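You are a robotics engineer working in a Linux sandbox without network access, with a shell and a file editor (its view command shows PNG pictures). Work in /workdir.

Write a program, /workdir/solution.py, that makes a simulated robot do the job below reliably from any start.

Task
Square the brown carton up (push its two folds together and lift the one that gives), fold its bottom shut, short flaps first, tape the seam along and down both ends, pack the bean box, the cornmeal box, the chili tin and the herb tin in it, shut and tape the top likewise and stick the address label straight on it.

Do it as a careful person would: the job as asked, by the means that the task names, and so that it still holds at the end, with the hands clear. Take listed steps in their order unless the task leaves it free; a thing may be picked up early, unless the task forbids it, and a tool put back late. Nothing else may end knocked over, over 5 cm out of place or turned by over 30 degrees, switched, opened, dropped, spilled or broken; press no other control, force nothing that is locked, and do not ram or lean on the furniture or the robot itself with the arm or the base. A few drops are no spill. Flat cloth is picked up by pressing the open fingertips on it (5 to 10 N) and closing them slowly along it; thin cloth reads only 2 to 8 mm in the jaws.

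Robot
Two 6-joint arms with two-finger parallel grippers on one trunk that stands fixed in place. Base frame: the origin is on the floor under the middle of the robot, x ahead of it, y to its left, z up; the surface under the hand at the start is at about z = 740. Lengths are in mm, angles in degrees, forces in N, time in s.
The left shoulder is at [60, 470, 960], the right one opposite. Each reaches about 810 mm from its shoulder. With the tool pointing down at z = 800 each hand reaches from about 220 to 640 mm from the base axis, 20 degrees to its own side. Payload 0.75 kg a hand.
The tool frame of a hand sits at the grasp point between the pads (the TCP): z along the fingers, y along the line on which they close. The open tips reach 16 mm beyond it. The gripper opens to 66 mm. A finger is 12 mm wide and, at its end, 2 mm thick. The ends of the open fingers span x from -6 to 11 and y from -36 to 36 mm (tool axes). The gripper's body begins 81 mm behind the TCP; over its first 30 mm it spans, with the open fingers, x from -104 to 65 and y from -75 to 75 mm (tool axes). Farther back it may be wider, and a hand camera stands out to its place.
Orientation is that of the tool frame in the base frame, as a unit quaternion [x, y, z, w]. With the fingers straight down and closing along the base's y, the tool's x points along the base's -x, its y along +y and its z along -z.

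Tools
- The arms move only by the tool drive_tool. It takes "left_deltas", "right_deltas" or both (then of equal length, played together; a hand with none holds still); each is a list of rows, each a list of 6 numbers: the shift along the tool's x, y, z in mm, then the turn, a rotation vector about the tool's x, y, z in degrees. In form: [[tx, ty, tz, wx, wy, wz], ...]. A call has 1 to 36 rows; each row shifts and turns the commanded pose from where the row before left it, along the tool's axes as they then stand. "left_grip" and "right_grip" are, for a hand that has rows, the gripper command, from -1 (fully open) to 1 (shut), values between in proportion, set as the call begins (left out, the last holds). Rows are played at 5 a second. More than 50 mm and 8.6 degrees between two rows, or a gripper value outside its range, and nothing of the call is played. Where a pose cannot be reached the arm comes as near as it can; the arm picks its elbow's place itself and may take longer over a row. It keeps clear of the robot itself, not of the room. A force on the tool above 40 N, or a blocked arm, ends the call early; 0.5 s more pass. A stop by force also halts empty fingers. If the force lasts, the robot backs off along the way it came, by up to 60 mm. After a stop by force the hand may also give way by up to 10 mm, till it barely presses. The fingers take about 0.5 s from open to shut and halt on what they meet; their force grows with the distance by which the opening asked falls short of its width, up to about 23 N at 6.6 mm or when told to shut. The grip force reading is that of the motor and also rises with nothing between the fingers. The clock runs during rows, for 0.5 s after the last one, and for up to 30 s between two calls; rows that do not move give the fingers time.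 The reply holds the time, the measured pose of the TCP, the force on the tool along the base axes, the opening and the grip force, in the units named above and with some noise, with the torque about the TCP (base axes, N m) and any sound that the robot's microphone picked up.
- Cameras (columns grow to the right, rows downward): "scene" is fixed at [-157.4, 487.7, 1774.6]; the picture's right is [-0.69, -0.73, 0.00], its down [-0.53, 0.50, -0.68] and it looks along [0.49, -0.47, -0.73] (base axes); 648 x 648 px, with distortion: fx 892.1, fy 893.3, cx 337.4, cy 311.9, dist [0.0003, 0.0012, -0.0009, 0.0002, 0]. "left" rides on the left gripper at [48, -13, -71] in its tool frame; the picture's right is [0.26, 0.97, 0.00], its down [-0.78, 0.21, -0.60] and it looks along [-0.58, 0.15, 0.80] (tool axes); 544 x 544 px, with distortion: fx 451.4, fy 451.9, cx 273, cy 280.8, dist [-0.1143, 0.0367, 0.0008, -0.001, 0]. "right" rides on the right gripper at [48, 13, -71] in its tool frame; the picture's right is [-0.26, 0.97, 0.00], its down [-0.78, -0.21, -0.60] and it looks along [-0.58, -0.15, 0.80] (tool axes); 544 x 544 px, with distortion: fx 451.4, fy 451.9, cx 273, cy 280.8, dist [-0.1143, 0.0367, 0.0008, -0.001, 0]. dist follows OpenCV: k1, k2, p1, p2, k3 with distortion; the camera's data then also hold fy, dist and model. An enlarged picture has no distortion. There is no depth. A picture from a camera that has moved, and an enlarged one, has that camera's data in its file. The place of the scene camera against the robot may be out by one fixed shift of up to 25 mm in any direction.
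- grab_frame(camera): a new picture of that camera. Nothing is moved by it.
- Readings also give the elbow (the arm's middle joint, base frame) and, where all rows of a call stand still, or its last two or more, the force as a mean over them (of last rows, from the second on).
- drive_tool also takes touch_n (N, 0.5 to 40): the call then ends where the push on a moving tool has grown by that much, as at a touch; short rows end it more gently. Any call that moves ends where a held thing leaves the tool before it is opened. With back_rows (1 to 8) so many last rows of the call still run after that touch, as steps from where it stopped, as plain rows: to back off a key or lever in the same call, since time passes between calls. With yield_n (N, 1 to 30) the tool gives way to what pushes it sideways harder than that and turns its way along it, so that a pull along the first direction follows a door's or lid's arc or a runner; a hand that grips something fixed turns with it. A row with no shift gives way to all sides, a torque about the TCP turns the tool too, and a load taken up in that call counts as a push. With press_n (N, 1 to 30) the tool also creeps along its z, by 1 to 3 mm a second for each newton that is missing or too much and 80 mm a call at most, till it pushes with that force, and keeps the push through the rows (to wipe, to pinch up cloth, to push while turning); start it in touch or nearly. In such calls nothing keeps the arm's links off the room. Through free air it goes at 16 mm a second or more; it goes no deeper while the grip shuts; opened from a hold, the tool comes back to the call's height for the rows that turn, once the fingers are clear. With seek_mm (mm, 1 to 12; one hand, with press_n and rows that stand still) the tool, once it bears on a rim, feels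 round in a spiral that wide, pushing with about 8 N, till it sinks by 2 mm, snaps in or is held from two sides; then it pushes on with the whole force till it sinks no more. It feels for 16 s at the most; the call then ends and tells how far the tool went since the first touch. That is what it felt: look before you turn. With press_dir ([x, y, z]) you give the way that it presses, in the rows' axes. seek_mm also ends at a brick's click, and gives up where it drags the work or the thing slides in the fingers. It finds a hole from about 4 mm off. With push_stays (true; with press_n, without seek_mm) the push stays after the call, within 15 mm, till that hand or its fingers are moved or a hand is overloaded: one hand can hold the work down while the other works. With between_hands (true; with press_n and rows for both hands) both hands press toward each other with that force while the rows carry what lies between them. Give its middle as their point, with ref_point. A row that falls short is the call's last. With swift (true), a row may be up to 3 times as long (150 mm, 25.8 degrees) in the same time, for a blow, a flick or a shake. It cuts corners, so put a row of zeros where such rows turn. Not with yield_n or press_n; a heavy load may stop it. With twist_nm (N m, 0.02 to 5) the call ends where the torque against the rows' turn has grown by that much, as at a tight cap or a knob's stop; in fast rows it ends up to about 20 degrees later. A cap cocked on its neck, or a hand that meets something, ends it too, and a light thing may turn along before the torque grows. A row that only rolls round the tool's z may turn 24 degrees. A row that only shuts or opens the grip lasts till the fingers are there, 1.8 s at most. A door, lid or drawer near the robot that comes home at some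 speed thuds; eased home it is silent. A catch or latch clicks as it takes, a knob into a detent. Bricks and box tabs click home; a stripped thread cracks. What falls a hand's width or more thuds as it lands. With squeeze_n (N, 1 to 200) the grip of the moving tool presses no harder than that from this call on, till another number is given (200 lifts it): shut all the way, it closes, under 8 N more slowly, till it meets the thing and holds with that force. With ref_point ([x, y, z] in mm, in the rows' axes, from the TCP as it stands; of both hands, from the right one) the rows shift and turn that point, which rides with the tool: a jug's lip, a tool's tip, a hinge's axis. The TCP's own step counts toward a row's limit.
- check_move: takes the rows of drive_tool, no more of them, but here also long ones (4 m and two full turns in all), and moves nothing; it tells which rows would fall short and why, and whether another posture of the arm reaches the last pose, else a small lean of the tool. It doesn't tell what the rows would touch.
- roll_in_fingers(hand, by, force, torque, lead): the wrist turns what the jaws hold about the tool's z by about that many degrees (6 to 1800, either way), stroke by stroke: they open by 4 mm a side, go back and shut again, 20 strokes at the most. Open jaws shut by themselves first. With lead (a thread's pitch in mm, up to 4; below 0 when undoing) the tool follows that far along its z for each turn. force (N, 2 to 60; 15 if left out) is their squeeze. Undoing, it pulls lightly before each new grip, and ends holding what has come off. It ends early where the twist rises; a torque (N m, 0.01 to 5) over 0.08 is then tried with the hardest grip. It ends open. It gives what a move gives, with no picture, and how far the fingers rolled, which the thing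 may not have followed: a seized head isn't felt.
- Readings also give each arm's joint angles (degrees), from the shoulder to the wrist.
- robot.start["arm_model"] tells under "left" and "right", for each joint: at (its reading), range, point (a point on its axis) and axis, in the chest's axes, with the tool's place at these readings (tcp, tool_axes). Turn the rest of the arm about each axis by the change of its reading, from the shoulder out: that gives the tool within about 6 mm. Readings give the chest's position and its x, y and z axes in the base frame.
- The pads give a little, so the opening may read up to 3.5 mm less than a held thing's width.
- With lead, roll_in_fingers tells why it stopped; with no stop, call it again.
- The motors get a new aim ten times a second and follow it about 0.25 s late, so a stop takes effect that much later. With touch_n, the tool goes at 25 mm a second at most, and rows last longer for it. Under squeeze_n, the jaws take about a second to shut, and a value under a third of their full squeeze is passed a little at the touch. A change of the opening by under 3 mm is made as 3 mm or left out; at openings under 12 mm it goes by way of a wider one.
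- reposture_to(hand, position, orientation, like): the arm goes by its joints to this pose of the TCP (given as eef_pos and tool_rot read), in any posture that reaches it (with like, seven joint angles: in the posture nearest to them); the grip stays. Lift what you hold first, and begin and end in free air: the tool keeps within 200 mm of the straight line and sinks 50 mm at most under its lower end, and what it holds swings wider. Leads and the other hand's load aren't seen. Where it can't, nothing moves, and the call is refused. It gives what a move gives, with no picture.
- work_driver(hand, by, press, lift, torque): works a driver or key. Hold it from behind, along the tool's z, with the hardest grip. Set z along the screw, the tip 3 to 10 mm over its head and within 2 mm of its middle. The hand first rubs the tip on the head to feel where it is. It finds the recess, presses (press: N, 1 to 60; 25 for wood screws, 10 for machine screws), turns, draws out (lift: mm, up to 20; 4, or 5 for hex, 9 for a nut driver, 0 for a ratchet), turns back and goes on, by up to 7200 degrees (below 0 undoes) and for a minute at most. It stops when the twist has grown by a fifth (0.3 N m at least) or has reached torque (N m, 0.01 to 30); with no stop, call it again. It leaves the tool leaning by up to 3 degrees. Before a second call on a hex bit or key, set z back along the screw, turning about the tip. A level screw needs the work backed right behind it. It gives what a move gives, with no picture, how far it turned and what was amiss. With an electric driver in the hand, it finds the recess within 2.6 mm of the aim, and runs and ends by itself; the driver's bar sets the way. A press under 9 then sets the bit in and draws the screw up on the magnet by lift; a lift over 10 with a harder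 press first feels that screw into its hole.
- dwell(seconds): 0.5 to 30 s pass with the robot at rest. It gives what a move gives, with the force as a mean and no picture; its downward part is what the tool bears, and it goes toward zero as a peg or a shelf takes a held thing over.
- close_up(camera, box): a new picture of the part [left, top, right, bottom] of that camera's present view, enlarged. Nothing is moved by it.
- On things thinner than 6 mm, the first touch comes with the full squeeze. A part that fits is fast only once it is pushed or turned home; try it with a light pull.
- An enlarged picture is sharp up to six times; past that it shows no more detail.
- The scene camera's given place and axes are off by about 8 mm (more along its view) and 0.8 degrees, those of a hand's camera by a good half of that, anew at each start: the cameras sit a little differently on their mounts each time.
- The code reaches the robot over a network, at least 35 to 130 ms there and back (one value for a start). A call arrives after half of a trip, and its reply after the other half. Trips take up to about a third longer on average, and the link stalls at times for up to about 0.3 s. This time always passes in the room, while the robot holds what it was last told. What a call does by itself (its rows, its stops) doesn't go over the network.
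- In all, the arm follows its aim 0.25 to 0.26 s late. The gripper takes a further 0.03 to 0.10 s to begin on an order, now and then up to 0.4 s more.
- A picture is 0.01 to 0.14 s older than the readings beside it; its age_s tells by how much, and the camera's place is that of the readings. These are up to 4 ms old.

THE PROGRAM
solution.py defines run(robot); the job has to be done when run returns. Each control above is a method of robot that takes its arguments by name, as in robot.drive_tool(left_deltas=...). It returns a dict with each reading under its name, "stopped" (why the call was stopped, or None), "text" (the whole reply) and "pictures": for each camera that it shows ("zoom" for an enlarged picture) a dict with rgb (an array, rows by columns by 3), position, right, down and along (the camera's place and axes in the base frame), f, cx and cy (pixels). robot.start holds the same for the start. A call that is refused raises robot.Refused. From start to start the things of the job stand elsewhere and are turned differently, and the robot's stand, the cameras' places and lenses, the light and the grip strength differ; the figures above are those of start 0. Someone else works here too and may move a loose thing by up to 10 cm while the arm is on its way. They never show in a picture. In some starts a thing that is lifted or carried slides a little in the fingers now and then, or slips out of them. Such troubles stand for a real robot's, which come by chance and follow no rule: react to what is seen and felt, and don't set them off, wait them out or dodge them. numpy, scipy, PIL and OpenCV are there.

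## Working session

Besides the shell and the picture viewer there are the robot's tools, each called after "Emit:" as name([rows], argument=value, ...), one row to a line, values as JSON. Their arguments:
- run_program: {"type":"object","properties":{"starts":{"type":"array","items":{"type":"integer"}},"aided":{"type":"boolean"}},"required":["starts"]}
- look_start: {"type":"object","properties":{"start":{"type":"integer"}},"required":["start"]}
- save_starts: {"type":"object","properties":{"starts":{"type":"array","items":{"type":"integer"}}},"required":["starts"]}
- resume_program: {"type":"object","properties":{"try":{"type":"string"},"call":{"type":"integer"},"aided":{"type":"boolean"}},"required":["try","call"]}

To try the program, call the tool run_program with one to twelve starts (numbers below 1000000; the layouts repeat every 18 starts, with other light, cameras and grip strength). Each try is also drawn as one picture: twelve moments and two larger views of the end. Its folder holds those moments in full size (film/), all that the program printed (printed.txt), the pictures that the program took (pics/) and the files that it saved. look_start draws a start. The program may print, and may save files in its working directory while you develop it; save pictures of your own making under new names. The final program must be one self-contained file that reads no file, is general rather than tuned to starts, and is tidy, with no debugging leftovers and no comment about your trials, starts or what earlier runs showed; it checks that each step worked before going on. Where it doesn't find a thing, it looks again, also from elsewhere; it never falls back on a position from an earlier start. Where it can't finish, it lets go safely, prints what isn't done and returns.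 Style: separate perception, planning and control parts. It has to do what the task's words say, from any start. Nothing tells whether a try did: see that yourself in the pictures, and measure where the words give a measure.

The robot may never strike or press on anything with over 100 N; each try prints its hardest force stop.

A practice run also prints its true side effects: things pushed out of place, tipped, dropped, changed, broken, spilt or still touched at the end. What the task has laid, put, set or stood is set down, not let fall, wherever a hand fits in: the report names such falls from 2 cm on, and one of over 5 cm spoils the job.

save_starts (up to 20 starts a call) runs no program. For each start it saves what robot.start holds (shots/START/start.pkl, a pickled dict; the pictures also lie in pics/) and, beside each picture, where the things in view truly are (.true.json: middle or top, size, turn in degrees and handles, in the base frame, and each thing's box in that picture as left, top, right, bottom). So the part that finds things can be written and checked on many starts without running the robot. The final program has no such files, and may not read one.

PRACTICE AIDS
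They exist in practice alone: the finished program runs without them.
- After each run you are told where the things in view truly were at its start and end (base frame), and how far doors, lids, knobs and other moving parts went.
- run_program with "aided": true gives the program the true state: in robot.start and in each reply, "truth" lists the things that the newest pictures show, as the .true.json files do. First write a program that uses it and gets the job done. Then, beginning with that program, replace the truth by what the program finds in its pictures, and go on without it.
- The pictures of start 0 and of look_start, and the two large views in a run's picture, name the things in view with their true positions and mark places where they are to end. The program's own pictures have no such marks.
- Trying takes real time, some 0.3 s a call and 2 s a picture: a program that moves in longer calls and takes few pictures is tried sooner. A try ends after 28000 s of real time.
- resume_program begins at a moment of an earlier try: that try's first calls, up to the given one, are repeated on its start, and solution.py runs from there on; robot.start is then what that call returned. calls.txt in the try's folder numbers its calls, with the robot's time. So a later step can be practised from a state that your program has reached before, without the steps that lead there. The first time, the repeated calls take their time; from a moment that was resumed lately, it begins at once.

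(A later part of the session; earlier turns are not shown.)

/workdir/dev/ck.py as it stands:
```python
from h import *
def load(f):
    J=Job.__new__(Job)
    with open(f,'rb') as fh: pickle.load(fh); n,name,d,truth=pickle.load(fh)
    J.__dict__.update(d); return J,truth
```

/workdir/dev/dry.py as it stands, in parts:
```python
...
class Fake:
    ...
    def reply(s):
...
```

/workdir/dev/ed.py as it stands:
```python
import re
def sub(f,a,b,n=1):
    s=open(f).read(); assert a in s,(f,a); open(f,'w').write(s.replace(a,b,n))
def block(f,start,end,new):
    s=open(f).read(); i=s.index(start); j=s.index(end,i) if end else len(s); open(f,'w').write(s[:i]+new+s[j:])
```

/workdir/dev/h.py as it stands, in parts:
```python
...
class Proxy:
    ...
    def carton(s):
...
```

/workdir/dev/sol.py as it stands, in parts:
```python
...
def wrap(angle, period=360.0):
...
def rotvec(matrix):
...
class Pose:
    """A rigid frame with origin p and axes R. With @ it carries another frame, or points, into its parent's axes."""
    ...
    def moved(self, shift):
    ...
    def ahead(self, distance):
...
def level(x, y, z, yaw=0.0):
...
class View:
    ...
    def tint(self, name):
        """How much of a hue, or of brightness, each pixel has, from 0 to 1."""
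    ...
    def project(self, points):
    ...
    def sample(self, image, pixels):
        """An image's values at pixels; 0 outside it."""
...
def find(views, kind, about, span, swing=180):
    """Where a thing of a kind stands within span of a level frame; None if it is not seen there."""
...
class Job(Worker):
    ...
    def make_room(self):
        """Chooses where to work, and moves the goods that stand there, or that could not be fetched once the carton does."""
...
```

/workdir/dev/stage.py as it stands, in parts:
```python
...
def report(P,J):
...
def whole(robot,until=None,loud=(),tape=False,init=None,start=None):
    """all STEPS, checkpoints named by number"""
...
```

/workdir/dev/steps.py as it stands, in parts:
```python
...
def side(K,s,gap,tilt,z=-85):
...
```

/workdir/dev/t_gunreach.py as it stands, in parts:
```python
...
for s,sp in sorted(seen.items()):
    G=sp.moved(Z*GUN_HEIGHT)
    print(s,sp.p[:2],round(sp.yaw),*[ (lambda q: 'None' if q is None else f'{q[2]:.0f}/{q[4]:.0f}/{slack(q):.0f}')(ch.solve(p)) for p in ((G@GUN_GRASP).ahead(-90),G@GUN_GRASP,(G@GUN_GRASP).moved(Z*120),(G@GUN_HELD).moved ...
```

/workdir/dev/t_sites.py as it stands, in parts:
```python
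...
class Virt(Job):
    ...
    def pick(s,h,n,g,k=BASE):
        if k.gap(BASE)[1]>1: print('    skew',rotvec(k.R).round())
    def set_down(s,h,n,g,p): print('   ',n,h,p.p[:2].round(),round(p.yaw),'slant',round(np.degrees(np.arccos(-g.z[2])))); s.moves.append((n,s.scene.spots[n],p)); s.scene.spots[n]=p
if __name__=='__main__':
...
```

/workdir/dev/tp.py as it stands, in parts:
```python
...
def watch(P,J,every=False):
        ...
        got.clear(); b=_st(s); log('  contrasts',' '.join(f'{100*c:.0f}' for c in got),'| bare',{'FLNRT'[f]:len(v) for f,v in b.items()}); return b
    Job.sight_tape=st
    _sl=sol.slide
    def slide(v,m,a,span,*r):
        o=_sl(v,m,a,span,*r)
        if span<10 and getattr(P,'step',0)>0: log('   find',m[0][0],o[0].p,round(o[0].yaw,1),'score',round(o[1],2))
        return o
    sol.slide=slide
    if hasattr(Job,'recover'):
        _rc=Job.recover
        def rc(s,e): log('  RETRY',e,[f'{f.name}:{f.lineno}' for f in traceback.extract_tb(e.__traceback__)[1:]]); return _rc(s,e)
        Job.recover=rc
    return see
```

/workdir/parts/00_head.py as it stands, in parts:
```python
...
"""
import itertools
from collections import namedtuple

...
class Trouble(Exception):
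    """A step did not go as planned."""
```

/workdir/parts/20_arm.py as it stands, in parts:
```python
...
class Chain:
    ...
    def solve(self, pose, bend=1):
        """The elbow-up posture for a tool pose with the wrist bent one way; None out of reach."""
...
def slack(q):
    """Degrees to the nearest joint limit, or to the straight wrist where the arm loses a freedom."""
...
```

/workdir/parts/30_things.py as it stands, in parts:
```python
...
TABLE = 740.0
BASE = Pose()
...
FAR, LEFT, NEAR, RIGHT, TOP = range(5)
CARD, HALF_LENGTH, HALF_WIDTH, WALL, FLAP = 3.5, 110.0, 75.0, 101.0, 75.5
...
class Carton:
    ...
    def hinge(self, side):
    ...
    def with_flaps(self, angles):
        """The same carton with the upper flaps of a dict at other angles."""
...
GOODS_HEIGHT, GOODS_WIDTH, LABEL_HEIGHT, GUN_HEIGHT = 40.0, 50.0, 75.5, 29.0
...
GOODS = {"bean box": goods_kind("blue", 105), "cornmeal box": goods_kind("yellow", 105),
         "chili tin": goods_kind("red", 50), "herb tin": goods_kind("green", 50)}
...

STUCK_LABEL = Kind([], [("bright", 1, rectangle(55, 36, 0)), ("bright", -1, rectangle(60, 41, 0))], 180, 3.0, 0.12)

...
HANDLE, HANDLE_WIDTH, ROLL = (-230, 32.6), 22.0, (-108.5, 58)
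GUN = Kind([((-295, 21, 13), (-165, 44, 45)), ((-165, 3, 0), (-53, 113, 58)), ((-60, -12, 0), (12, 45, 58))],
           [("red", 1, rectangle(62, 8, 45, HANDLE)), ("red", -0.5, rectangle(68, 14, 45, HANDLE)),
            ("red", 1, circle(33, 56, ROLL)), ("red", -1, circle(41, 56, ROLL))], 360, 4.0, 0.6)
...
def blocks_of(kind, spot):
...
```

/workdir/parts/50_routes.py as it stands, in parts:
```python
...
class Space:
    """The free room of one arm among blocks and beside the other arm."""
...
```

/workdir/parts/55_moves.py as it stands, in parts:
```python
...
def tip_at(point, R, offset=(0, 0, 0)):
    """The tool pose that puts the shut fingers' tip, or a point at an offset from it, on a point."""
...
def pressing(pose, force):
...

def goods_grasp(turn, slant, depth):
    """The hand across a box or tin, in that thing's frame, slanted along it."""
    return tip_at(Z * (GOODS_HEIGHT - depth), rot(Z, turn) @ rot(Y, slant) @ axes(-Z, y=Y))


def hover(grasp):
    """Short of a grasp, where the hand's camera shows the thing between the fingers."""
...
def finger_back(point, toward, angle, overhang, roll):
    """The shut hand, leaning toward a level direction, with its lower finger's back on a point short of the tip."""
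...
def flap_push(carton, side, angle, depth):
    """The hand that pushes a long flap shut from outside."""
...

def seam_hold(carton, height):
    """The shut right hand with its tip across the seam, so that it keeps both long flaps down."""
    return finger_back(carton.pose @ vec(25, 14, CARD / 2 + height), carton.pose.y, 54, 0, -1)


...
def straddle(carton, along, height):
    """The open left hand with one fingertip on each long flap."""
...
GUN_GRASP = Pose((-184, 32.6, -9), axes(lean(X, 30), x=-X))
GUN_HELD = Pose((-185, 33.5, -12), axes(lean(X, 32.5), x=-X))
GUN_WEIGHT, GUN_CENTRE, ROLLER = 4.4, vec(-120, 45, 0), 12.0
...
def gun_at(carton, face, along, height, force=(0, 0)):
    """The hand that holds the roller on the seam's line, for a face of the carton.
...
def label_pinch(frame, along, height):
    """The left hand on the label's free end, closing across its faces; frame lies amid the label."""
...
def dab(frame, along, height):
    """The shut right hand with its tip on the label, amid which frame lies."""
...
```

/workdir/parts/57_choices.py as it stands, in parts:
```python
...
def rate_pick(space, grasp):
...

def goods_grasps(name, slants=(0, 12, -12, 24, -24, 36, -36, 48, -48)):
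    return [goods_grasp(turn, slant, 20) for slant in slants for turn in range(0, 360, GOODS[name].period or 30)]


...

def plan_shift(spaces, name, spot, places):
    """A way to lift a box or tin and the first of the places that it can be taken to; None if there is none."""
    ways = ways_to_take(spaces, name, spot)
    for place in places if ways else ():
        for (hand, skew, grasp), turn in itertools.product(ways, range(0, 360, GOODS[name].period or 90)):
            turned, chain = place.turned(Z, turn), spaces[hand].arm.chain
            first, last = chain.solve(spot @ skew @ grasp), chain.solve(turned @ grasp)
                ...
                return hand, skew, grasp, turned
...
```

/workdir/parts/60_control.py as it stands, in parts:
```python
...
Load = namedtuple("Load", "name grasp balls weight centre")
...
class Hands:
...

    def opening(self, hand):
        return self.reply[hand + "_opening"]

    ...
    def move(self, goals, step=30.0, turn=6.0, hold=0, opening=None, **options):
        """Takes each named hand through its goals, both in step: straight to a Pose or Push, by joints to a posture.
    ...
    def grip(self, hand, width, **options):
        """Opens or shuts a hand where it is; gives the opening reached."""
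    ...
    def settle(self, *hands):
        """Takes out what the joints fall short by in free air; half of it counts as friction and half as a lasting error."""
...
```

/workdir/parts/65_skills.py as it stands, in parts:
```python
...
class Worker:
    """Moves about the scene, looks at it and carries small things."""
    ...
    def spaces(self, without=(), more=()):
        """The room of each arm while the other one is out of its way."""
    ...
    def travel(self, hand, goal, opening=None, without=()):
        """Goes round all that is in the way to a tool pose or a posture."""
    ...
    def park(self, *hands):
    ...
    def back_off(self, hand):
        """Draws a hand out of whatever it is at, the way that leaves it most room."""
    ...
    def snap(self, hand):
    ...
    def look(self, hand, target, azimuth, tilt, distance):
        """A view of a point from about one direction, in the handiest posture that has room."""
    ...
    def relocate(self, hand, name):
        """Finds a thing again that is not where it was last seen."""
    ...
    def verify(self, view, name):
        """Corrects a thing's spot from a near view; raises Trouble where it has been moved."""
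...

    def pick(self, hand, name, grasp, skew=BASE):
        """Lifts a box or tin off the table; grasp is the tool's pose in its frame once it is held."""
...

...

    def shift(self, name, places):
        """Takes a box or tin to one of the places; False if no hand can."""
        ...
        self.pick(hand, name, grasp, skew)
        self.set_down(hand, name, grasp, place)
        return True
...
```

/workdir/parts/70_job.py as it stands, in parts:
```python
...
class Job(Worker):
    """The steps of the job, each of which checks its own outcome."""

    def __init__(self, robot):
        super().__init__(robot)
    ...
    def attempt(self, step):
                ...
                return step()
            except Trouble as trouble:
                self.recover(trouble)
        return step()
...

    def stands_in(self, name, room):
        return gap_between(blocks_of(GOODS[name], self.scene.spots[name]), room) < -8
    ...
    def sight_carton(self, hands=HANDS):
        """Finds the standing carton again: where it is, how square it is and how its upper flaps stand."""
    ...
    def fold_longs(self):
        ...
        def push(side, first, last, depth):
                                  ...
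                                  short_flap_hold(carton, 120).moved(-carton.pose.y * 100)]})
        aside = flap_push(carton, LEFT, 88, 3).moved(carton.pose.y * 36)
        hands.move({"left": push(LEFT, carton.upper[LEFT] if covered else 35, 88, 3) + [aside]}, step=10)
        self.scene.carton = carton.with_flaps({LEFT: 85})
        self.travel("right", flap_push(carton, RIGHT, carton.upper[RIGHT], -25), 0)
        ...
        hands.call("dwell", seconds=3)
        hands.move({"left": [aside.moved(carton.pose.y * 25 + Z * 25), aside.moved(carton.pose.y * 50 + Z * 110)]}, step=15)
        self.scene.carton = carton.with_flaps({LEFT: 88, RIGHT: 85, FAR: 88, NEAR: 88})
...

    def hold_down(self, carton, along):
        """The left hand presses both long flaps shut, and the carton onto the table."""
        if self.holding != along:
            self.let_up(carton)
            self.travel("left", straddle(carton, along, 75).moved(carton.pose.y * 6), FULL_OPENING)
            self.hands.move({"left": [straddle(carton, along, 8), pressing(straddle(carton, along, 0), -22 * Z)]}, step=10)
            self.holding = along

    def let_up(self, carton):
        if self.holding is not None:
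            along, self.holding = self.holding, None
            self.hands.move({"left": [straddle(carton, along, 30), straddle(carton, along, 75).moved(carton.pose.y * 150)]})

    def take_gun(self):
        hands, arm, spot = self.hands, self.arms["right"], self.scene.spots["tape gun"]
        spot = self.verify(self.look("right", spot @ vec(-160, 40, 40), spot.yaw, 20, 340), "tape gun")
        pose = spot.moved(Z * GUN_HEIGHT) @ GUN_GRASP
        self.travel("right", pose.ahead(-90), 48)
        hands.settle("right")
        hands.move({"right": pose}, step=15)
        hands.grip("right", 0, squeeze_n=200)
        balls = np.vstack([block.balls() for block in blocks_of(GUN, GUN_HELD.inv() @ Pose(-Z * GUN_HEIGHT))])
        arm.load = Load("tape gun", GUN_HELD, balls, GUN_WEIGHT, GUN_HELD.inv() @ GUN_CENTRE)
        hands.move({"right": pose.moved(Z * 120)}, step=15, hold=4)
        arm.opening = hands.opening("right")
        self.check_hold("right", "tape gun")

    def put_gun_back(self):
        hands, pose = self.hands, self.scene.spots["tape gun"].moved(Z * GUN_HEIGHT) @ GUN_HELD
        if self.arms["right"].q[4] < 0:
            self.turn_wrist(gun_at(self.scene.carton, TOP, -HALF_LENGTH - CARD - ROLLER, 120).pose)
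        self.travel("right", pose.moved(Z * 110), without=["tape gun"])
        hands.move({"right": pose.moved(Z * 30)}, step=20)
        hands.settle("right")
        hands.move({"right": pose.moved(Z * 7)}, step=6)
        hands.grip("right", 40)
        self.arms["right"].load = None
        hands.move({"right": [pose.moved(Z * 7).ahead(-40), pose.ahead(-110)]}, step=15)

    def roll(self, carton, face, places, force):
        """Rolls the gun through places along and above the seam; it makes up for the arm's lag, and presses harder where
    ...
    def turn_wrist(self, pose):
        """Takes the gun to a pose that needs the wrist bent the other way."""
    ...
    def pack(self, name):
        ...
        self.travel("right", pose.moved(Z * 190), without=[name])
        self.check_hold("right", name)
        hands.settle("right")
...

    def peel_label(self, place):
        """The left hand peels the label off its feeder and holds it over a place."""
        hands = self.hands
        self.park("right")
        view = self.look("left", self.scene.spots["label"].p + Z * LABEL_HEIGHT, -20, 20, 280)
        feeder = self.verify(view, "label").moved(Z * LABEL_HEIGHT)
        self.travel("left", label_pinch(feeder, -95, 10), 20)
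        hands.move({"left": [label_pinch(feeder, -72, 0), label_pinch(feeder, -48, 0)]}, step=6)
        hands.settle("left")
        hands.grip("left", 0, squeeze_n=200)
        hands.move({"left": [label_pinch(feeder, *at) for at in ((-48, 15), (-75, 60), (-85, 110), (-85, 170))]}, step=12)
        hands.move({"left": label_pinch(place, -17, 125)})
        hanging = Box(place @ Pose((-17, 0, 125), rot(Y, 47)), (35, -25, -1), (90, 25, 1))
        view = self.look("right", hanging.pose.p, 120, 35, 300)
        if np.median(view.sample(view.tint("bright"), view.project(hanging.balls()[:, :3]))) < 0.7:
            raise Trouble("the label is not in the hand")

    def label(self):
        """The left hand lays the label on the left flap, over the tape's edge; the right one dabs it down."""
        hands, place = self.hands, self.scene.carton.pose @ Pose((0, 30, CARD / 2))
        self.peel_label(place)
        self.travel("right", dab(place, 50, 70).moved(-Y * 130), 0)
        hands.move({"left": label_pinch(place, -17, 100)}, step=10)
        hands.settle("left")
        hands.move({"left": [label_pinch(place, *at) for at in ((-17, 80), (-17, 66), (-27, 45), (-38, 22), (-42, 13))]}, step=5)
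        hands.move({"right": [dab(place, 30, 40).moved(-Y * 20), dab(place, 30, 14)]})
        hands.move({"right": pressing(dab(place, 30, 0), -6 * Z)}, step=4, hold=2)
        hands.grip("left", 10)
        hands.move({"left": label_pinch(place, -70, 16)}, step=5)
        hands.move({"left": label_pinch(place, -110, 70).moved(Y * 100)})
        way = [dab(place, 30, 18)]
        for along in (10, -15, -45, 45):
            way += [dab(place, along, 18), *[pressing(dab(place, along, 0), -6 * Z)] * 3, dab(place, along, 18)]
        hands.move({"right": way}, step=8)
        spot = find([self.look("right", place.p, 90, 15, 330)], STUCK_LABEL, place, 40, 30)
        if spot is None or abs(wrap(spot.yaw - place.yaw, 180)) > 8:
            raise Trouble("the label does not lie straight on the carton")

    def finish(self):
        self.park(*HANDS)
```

```bash
cd /workdir; cat > /tmp/e.py <<'E'
import sys; sys.path.insert(0,'dev')
from ed import *
sub('parts/00_head.py','import itertools\n','import contextlib\nimport itertools\n')
f='parts/60_control.py'
sub(f,'''    def opening(self, hand):
        return self.reply''','''    def moment(self, hand):
        return vec(*self.reply[hand + "_moment"])

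    def opening(self, hand):
        return self.reply''')

f='parts/55_moves.py'
sub(f,'''def goods_grasp(turn, slant, depth):
    """The hand across a box or tin, in that thing's frame, slanted along it."""
    return tip_at(Z * (GOODS_HEIGHT - depth), ''','''def goods_grasp(turn, slant, depth, along=0):
    """The hand across a box or tin, in that thing's frame, slanted along it."""
    return tip_at(vec(along, 0, GOODS_HEIGHT - depth), ''')
sub(f,'''def seam_hold(''','''def flap_keep(carton, angle, force):
    """The shut left hand with its tip on the left flap's face, where the other flap cannot trap it."""
    point = carton.hinge(LEFT) @ Pose(R=rot(Y, -angle)) @ vec(2, 0, FLAP - 24) - carton.pose.x * 40
    return pressing(finger_back(point, -carton.hinge(LEFT).x, 56, 0, 1), -force * Z)


def seam_hold(''')

f='parts/57_choices.py'
block(f,'def goods_grasps(','def plan_shift','''def goods_grasps(name, slants=(0, 12, -12, 24, -24, 36, -36, 48, -48), along=0):
    return [goods_grasp(turn, slant, 20, along) for slant in slants for turn in range(0, 360, GOODS[name].period or 30)]


def ways_to_take(spaces, name, spot):
    """The roomiest ways to lift a box or tin, as hand, skew and grasp.

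    A box that has no room for a hand over its middle is taken off centre, or else a little skew: it then rights itself.
    """
    def rate(skews, grasps, cost):
        return [(rate_pick(spaces[hand], spot @ skew @ grasp) - cost, hand, skew, grasp)
                for skew in skews for grasp in grasps for hand in HANDS]

    rated = rate([BASE], goods_grasps(name), 0)
    if GOODS[name].period and max(entry[0] for entry in rated) <= 6:
        rated += rate([BASE], goods_grasps(name, along=24) + goods_grasps(name, along=-24), 1)
    if GOODS[name].period and max(entry[0] for entry in rated) <= 0:
        skews = [BASE.turned(axis, angle, Z * GOODS_HEIGHT / 2) for axis in (X, Z) for angle in (11, -11)]
        rated += rate(skews, [grasp for along in (0, 24, -24) for grasp in goods_grasps(name, along=along)], 3)
    least = max(min(max(entry[0] for entry in rated) - 3, 6), -6)
    return [entry[1:] for entry in rated if entry[0] > least]


''')
open(f,'a').write('''

def handy_gun_spot(chain, spot):
    """A spot of the lying gun, turned about its grip just so far that the wrist can follow the ways to it and away."""
    def turned(turn):
        return spot.turned(Z, turn, spot @ GUN_GRASP.p)

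    def merit(turn):
        gun = turned(turn).moved(Z * GUN_HEIGHT)
        poses = [(gun @ GUN_GRASP).ahead(-back) for back in (0, 45, 90)]
        poses += [(gun @ GUN_HELD).moved(Z * rise) for rise in (7, 40, 70, 110)]
        return min(3, *(slack(chain.solve(pose)) for pose in poses)) - abs(turn) / 5

    return turned(max((0, 3, -3, 6, -6, 9, -9, 12, -12), key=merit))
''')

f='parts/65_skills.py'
block(f,'    def pick(self','    def shift(self','''    def reach_round(self, hand, pose):
        """Takes the open fingers round a thing; where one lands on it, tries again a little to that side. Gives the pose."""
        hands = self.hands
        for _ in range(4):
            hands.move({hand: pose}, step=12)
            lever = -hands.moment(hand) @ pose.x
            if abs(lever) < 0.2 or (pose.p - hands.pose(hand).p) @ pose.z < 4:
                return pose
            hands.move({hand: pose.ahead(-35)})
            pose = pose.moved(4.5 * np.sign(lever) * pose.y)
            hands.move({hand: pose.ahead(-35)})
        raise Trouble("the fingers do not get round it")

    def pick(self, hand, name, grasp, skew=BASE):
        """Lifts a box or tin off the table; grasp is the tool's pose in its frame once it is held."""
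        arm, body = self.arms[hand], blocks_of(GOODS[name], grasp.inv())[0]
        self.travel(hand, hover(self.scene.spots[name] @ skew @ grasp), FULL_OPENING)
        pose = self.verify(self.snap(hand), name) @ skew @ grasp
        self.hands.move({hand: pose.ahead(-40)}, opening={hand: GRASP_OPENING if skew is BASE else FULL_OPENING})
        self.hands.settle(hand)
        pose = self.reach_round(hand, pose)
        self.hands.grip(hand, 0, squeeze_n=12)
        arm.load, arm.opening = Load(name, grasp, body.balls(), 1.2, body.pose.p), GOODS_WIDTH
        self.hands.move({hand: [pose.moved(Z * 15), pose.moved(Z * 70)]}, step=15)
        self.check_hold(hand)

    def check_hold(self, hand):
        """Where a hand has lost its load, finds that again and raises Trouble."""
        arm = self.arms[hand]
        name, held = arm.load.name, self.hands.pose(hand) @ arm.load.grasp.inv()
        if not -8 < self.hands.opening(hand) - (GOODS_WIDTH if name in GOODS else HANDLE_WIDTH) < 6:
            arm.load, self.scene.spots[name] = None, level(*held.p[:2], TABLE, held.yaw)
            self.hands.grip(hand, FULL_OPENING)
            self.relocate(hand, name)
            raise Trouble(f"the {name} is not in the hand")

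    def set_down(self, hand, place):
        name, pose = self.arms[hand].load.name, place @ self.arms[hand].load.grasp
        self.travel(hand, pose.moved(Z * 70), without=[name])
        self.check_hold(hand)
        self.hands.move({hand: pose.moved(Z * 12)}, step=20)
        self.hands.move({hand: pose}, step=5)
        self.arms[hand].load, self.scene.spots[name] = None, place
        self.hands.grip(hand, GRASP_OPENING)
        self.hands.move({hand: [pose.ahead(-40), hover(pose)]})

''')
sub(f,'self.set_down(hand, name, grasp, place)','self.set_down(hand, place)')

f='parts/70_job.py'
block(f,'    def __init__(self, robot):','    def stands_in','''    RETRIES = 5

    def __init__(self, robot):
        super().__init__(robot)
        self.sites = self.lying = self.holding = self.gun_home = None
        self.label_laid = False

    def attempt(self, step):
        """Does a step; after trouble it frees the hands, looks at the carton again and does what is left of the step."""
        for retry in range(self.RETRIES + 1):
            try:
                if retry:
                    self.recover()
                return step()
            except Trouble:
                if retry == self.RETRIES:
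                    raise

    def free_hands(self):
        """Draws both hands back from the work and puts down what they carry. A peeled label has no place but the carton."""
        for hand in ("right", "left"):
            if self.arms[hand].load is None and 0.5 < self.hands.opening(hand) < 8:
                self.hands.grip(hand, 30)
            if hand == "left":
                self.let_up()
            self.back_off(hand)
        for hand, arm in self.arms.items():
            if arm.load is not None and arm.load.name != "label":
                self.check_hold(hand)
                if arm.load.name in GOODS:
                    self.set_down(hand, self.scene.spots[arm.load.name])
                else:
                    self.put_gun_back()

    def recover(self):
        self.free_hands()
        if self.scene.carton is not None and self.scene.carton.pose.z[2] > 0.5:
            self.sight_carton([hand for hand in HANDS if self.arms[hand].load is None])

    def give_up(self):
        """Leaves the work with the hands empty and clear, as far as they can be got so."""
        for act in (self.free_hands, self.free_hands, self.finish):
            with contextlib.suppress(Trouble):
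                act()

    def seek(self, name):
        self.let_up()
        return super().seek(name)

''')
block(f,'        aside = flap_push(carton, LEFT, 88, 3)','        self.scene.carton = carton.with_flaps({LEFT: 85})','''        hands.move({"left": push(LEFT, carton.upper[LEFT] if covered else 35, 88, 3)}, step=10, hold=8)
        keep = [flap_keep(carton, angle, np.interp(angle, (50, 90), (0, 8))) for angle in range(27, 91, 7)]
        hands.move({"left": push(LEFT, 80, 32, -7) + [keep[0].pose.moved(Z * 30)] + keep}, step=12)
''')
sub(f,'''[aside.moved(carton.pose.y * 25 + Z * 25), aside.moved(carton.pose.y * 50 + Z * 110)]}''','''[keep[-1].pose.moved(carton.pose.y * y + Z * z) for y, z in ((5, 30), (50, 110))]}''')
block(f,'    def hold_down(self','    def roll(self','''    def hold_down(self, carton, along):
        """The left hand presses both long flaps shut, and the carton onto the table."""
        if self.holding != along:
            self.let_up()
            self.travel("left", straddle(carton, along, 75).moved(carton.pose.y * 6), FULL_OPENING)
            self.holding = along
            self.hands.move({"left": [straddle(carton, along, 8), pressing(straddle(carton, along, 0), -22 * Z)]}, step=10)

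    def let_up(self):
        if self.holding is not None:
            carton, along, self.holding = self.scene.carton, self.holding, None
            self.hands.move({"left": [straddle(carton, along, 30), straddle(carton, along, 75).moved(carton.pose.y * 150)]})

    def take_gun(self):
        hands, arm, spot = self.hands, self.arms["right"], self.scene.spots["tape gun"]
        spot = self.verify(self.look("right", spot @ vec(-160, 40, 40), spot.yaw, 20, 340), "tape gun")
        self.gun_home = self.gun_home or spot
        pose = handy_gun_spot(arm.chain, spot).moved(Z * GUN_HEIGHT) @ GUN_GRASP
        self.travel("right", pose.ahead(-90), 48)
        hands.settle("right")
        hands.move({"right": pose}, step=15)
        hands.grip("right", 0, squeeze_n=200)
        balls = np.vstack([block.balls() for block in blocks_of(GUN, GUN_HELD.inv() @ Pose(-Z * GUN_HEIGHT))])
        arm.load = Load("tape gun", GUN_HELD, balls, GUN_WEIGHT, GUN_HELD.inv() @ GUN_CENTRE)
        arm.opening = HANDLE_WIDTH
        hands.move({"right": pose.moved(Z * 120)}, step=15, hold=4)
        self.check_hold("right")

    def put_gun_back(self):
        hands, arm = self.hands, self.arms["right"]
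        spot = handy_gun_spot(arm.chain, self.gun_home)
        pose = spot.moved(Z * GUN_HEIGHT) @ GUN_HELD
        if arm.q[4] < 0:
            self.turn_wrist(gun_at(self.scene.carton, TOP, -HALF_LENGTH - CARD - ROLLER, 120).pose)
        self.travel("right", pose.moved(Z * 110), without=["tape gun"])
        hands.move({"right": pose.moved(Z * 30)}, step=20)
        hands.settle("right")
        hands.move({"right": pose.moved(Z * 7)}, step=6)
        arm.load, self.scene.spots["tape gun"] = None, spot
        hands.grip("right", 40)
        hands.move({"right": [pose.moved(Z * 7).ahead(-40), pose.ahead(-110)]}, step=15)

''')
s=open(f).read().replace('self.let_up(carton)','self.let_up()').replace('self.check_hold("right", name)','self.check_hold("right")'); open(f,'w').write(s)
block(f,'    def peel_label(self','    def finish(self','''    def peel_label(self, place):
        """The left hand peels the label off its feeder and holds it over a place."""
        hands, arm = self.hands, self.arms["left"]
        if arm.load is None:
            self.park("right")
            view = self.look("left", self.scene.spots["label"].p + Z * LABEL_HEIGHT, -20, 20, 280)
            feeder = self.verify(view, "label").moved(Z * LABEL_HEIGHT)
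            self.travel("left", label_pinch(feeder, -95, 10), 20)
            hands.move({"left": [label_pinch(feeder, -72, 0), label_pinch(feeder, -48, 0)]}, step=6)
            hands.settle("left")
            hands.grip("left", 0, squeeze_n=200)
            arm.load = Load("label", BASE, np.array([[0, 0, 50, 40]]), 0, Z * 50)
            hands.move({"left": [label_pinch(feeder, *at) for at in ((-48, 15), (-75, 60), (-85, 110), (-85, 170))]}, step=12)
        hands.move({"left": label_pinch(place, -17, 125)})
        hanging = Box(place @ Pose((-17, 0, 125), rot(Y, 47)), (35, -25, -1), (90, 25, 1))
        for azimuth in (120, 75):
            view = self.look("right", hanging.pose.p, azimuth, 35, 300)
            if np.median(view.sample(view.tint("bright"), view.project(hanging.balls()[:, :3]))) > 0.7:
                return
        arm.load = None
        raise Trouble("the label is not in the hand")

    def lay_label(self, place):
        """The left hand lets the label down on a place, where the right one tacks it."""
        hands = self.hands
        self.travel("right", dab(place, 50, 70).moved(-Y * 130), 0)
        hands.move({"left": label_pinch(place, -17, 100)}, step=10)
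        hands.settle("left")
        hands.move({"left": [label_pinch(place, *at) for at in ((-17, 80), (-17, 66), (-27, 45), (-38, 22), (-42, 13))]}, step=5)
        hands.move({"right": [dab(place, 30, 40).moved(-Y * 20), dab(place, 30, 14)]})
        hands.move({"right": pressing(dab(place, 30, 0), -6 * Z)}, step=4, hold=2)
        self.arms["left"].load, self.label_laid = None, True
        hands.grip("left", 10)
        hands.move({"left": label_pinch(place, -70, 16)}, step=5)
        hands.move({"left": label_pinch(place, -110, 70).moved(Y * 100)})

    def label(self):
        """Sticks the label on the left flap, over the tape's edge, and dabs it down all along."""
        place = self.scene.carton.pose @ Pose((0, 30, CARD / 2))
        if self.label_laid:
            self.travel("right", dab(place, 30, 50), 0)
        else:
            self.peel_label(place)
            self.lay_label(place)
        way = [dab(place, 30, 18)]
        for along in (10, -15, -45, 45):
            way += [dab(place, along, 18), *[pressing(dab(place, along, 0), -6 * Z)] * 3, dab(place, along, 18)]
        self.hands.move({"right": way}, step=8)
        for azimuth in (90, 150):
            spot = find([self.look("right", place.p, azimuth, 15, 330)], STUCK_LABEL, place, 40, 30)
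            if spot is not None and abs(wrap(spot.yaw - place.yaw, 180)) < 8:
                return
        raise Trouble("the label does not lie straight on the carton")

''')
sub('parts/30_things.py','180, 3.0, 0.12)','180, 3.0, 0.25)')
sub('parts/80_run.py','''        except Trouble as trouble:
            print(''','''        except Exception as trouble:
            job.give_up()
            print(''')
f='dev/tp.py'
block(f,"    if hasattr(Job,'recover'):","    return see",'''    _rc=Job.recover
    def attempt(s,step):
        for retry in range(s.RETRIES+1):
            try:
                if retry: s.recover()
                return step()
            except Trouble as e:
                log('  RETRY',P.calls,e,[f'{f.name}:{f.lineno}' for f in traceback.extract_tb(e.__traceback__)[1:]])
                if J.scene.carton is not None or J.lying is not None: report(P,J)
                if retry==s.RETRIES: raise
    Job.attempt=attempt
    _ro=Space.route
    def route(s,goal):
        try: return _ro(s,goal)
        except Trouble: pickle.dump((s,goal),open(f'route_{P.calls}.pkl','wb')); raise
    Space.route=route
    _rr=Worker.reach_round
    def rr(s,h,p):
        o=_rr(s,h,p)
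        if o is not p: log('  reach_round shifted',(o.p-p.p)@p.y)
        return o
    Worker.reach_round=rr
''')
sub('dev/t_sites.py','def set_down(s,h,n,g,p):','def set_down(s,h,p):\n        n,g=s.held;')
sub('dev/t_sites.py',"        if k.gap(BASE)[1]>1","        s.held=n,g\n        if k.gap(BASE)[1]>1")
sub('dev/t_sites.py',"'slant',","'off',round(abs((g@FINGERTIP)[0])),'slant',")
E
python3 /tmp/e.py; ./build; ./py dev/t_sites.py 12 13 11 5 7 9; sed -i 's/G=sp.moved(Z\*GUN_HEIGHT)/s2=handy_gun_spot(ch,sp); print("   turn",round(s2.yaw-sp.yaw)); G=s2.moved(Z*GUN_HEIGHT)/' dev/t_gunreach.py; ./py dev/t_gunreach.py | grep -A1 -v "turn 0" | grep -A1 turn | grep -v "turn 0" | head -30
```

```text
    bean box left [290. 170.] 90 off 0 slant 12
    cornmeal box left [590. 170.] 0 off 24 slant 12
    chili tin left [520. 260.] 0 off 0 slant 0
12 [([400.0, -175.0], -8), ([397.0, -200.0], -8), ([390.0, -165.0], -8)] 12 8 2.8
    cornmeal box left [480. 100.] 0 off 0 slant 0
13 [([369.0, -58.0], -1), ([367.0, -200.0], -1), ([380.0, -145.0], -8)] 17 16 1.8
    bean box left [380. 260.] 0 off 0 slant 0
    chili tin left [290. 110.] 0 off 0 slant 0
11 [([374.0, -108.0], 0), ([374.0, -200.0], 0), ([380.0, -155.0], -8)] 17 22 6.0
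    bean box right [320. -60.] 30 off 0 slant 0
    bean box left [590. 170.] 180 off 0 slant 12
    chili tin left [310. 110.] 0 off 0 slant 0
    herb tin left [400. 120.] 0 off 0 slant 0
    cornmeal box right [430.  10.] 90 off 0 slant 24
    cornmeal box left [560. 280.] 90 off 0 slant 0
5 [([385.0, -150.0], 0), ([385.0, -220.0], 0), ([380.0, -155.0], -8)] 11 13 10.8
    bean box left [330. 130.] 30 off 0 slant 0
    herb tin left [550. 270.] 0 off 0 slant 0
    cornmeal box left [640. 300.] -60 off 24 slant 36
7 [([400.0, -120.0], 0), ([400.0, -200.0], 0), ([380.0, -155.0], -8)] 20 22 2.9
    bean box left [310. 150.] 0 off 0 slant 0
    cornmeal box left [520. 200.] 60 off 0 slant 12
9 [([385.0, -120.0], 0), ([385.0, -200.0], 0), ([380.0, -155.0], -8)] 12 16 2.5
1 [ 664.8 -578.4] 9 130/21/15 122/15/9 120/27/21 124/16/10 124/16/10 124/19/13 123/23/17 134/22/16
2 [ 536.  -575.2] 6 155/22/16 149/21/15 146/25/19 151/24/11 151/21/15 150/18/12 148/22/16 158/26/20
   turn 3
3 [ 596.8 -478.4] 10 149/12/6 141/14/8 138/19/13 143/18/12 143/14/8 143/10/4 141/14/8 153/14/8
4 [ 595.2 -532.8] 24 136/33/27 132/24/18 129/36/30 133/26/20 133/27/21 133/29/23 131/34/28 138/36/30
5 [ 583.2 -682.4] 5 135/29/23 129/21/15 126/33/27 130/23/17 130/23/17 130/26/20 128/31/25 137/32/26
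6 [ 533.6 -582.4] 2 157/17/11 151/20/10 147/22/16 152/24/7 153/19/13 152/15/9 150/18/12 160/21/15
7 [ 588.  -557.6] 16 141/28/22 136/21/15 133/32/26 137/23/17 137/23/17 137/25/19 135/29/23 144/31/25
   turn -6
8 [ 634.4 -554.4] -10 139/12/6 131/10/4 128/21/15 133/13/7 133/10/4 133/10/4 131/15/9 143/13/7
9 [ 550.4 -634.4] -3 152/17/11 145/17/11 141/22/16 146/21/14 146/17/11 146/14/8 144/18/12 155/20/14
10 [ 536.8 -581.6] 5 155/21/15 149/21/15 145/25/19 150/24/12 151/20/14 150/18/12 148/22/16 158/25/19
   turn 3
12 [ 575.2 -576.8] -1 151/12/6 144/15/9 140/19/13 145/19/10 146/15/9 145/10/4 143/14/8 155/14/8
   turn 12
13 [ 532.8 -482.4] 5 160/17/11 154/22/5 150/21/15 155/26/3 156/20/14 155/14/8 153/17/11 163/21/15
```

```bash
cd /workdir; cat > /tmp/b.py <<'E'
from t_sites import *
from t_route3 import explain
J=Virt(pickle.load(open('/tmp/scene11.pkl','rb'))); J.make_room(); name='cornmeal box'
print({k:(v.p[:2].round(),round(v.yaw)) for k,v in J.scene.spots.items()})
S=J.spaces([name]); spot=J.scene.spots[name]
for h,sk,g in ways_to_take(S,name,spot):
    G=spot@sk@g; print(h,rotvec(sk.R).round(),(g@FINGERTIP).round(),g.z.round(1),round(rate_pick(S[h],G),1),S[h].arm.chain.solve(G).round())
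E
PYTHONPATH=dev ./py /tmp/b.py; cat py
```

```text
#!/bin/bash
PYTHONPATH=$PYTHONPATH:/workdir/dev exec python3 "$@"Traceback (most recent call last):
  File "/tmp/b.py", line 1, in <module>
    from t_sites import *
  File "/workdir/dev/t_sites.py", line 1, in <module>
    from data import *
  File "/workdir/dev/data.py", line 2, in <module>
    from sol import *
  File "/workdir/dev/sol.py", line 10, in <module>
    import cv2
ModuleNotFoundError: No module named 'cv2'
```

```bash
cd /workdir; ./py /tmp/b.py
```

```text
    bean box left [380. 260.] 0 off 0 slant 0
    chili tin left [290. 110.] 0 off 0 slant 0
{'bean box': (array([380., 260.]), 0), 'cornmeal box': (array([556.,  62.]), 24), 'chili tin': (array([290., 110.]), 0), 'herb tin': (array([384., 174.]), 0), 'label': (array([503., 192.]), 1), 'tape gun': (array([ 542., -532.]), 5), 'flat carton': (array([ 374., -108.]), 0)}
right [0. 0. 0.] [-24.   0.  20.] [ 0.7  0.  -0.7] 12 [ 54.  63.  54. -50.  29.  68.]
```

```bash
cd /workdir; cat > /tmp/e.py <<'E'
import sys; sys.path.insert(0,'dev')
from ed import *
f='parts/57_choices.py'
block(f,'def ways_to_take(','def handy_gun_spot','''def ways_to_take(spaces, name, spot):
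    """Lists of ways to lift a box or tin, as hand, skew and grasp; the surer lists first.

    A box that has no room for a hand over its middle is taken off centre, or else a little skew: it then rights itself.
    """
    centred, aside, skews = goods_grasps(name), [], []
    if GOODS[name].period:
        aside = goods_grasps(name, along=24) + goods_grasps(name, along=-24)
        skews = [BASE.turned(axis, angle, Z * GOODS_HEIGHT / 2) for axis in (X, Z) for angle in (11, -11)]
    for choice, grasps, least in (([BASE], centred, 6), ([BASE], aside, 6), ([BASE], centred + aside, 0),
                                  (skews, centred + aside, 3), ([BASE], centred + aside, -4)):
        yield [(hand, skew, grasp) for skew in choice for grasp in grasps for hand in HANDS
               if rate_pick(spaces[hand], spot @ skew @ grasp) > least]


def plan_shift(spaces, name, spot, places):
    """A way to lift a box or tin and the first of the places that it can be taken to; None if there is none."""
    for ways in filter(None, ways_to_take(spaces, name, spot)):
        rolls = [spaces[hand].arm.chain.solve(spot @ skew @ grasp)[5] for hand, skew, grasp in ways]
        places, candidates = itertools.tee(places)
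        for place in candidates:
            for ((hand, skew, grasp), roll), turn in itertools.product(zip(ways, rolls), range(0, 360, GOODS[name].period or 90)):
                turned = place.turned(Z, turn)
                q = spaces[hand].arm.chain.solve(turned @ grasp)
                if slack(q) > 3 and abs(q[5] - roll) < 150 and rate_pick(spaces[hand], turned @ grasp) > 9:
                    return hand, skew, grasp, turned
    return None


''')
E
python3 /tmp/e.py; ./build; ./py dev/t_sites.py 12 13 11 5 7 9; cat > dev/exp.py <<'E'
from tp import *
def run(robot):
    whole(robot,tape=True)
E
cat sum
```

```text
    bean box left [290. 170.] 90 off 0 slant 12
    cornmeal box left [590. 150.] 0 off 24 slant 24
    chili tin left [540. 240.] 0 off 0 slant 0
12 [([400.0, -175.0], -8), ([397.0, -200.0], -8), ([390.0, -165.0], -8)] 12 8 2.9
    cornmeal box left [480. 100.] 0 off 0 slant 0
13 [([369.0, -58.0], -1), ([367.0, -200.0], -1), ([380.0, -145.0], -8)] 17 16 1.9
    bean box left [380. 260.] 0 off 0 slant 0
    chili tin left [290. 110.] 0 off 0 slant 0
    cornmeal box left [540. 320.] 0 off 24 slant 36
11 [([374.0, -108.0], 0), ([374.0, -200.0], 0), ([380.0, -155.0], -8)] 17 22 5.5
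    skew [-11.   0.   0.]
    bean box left [590. 190.] 30 off 0 slant 12
    chili tin left [310. 110.] 0 off 0 slant 0
    herb tin left [400. 120.] 0 off 0 slant 0
    cornmeal box right [430.  10.] 90 off 0 slant 24
    cornmeal box left [560. 320.] 90 off 0 slant 0
5 [([385.0, -150.0], 0), ([385.0, -220.0], 0), ([380.0, -155.0], -8)] 11 13 12.0
    bean box left [330. 130.] 30 off 0 slant 0
    herb tin left [550. 270.] 0 off 0 slant 0
    cornmeal box left [640. 300.] -60 off 24 slant 36
7 [([400.0, -120.0], 0), ([400.0, -200.0], 0), ([380.0, -155.0], -8)] 20 22 2.8
    bean box left [310. 150.] 0 off 0 slant 0
    cornmeal box left [520. 200.] 60 off 0 slant 12
9 [([385.0, -120.0], 0), ([385.0, -200.0], 0), ([380.0, -155.0], -8)] 12 16 2.5
#!/bin/bash
# sum RUN [pattern]: short summary of each start of a run
for d in /workdir/runs/$1_start*; do echo "--- ${d##*_start}: $(grep '^== CK' $d/log.txt | tail -1)"; grep -E "TROUBLE|RETRY|STOP|OOR|ALL DONE|Error|real time${2:+|$2}" $d/log.txt | cut -c1-${W:-200} | tail -${N:-12}; done
```

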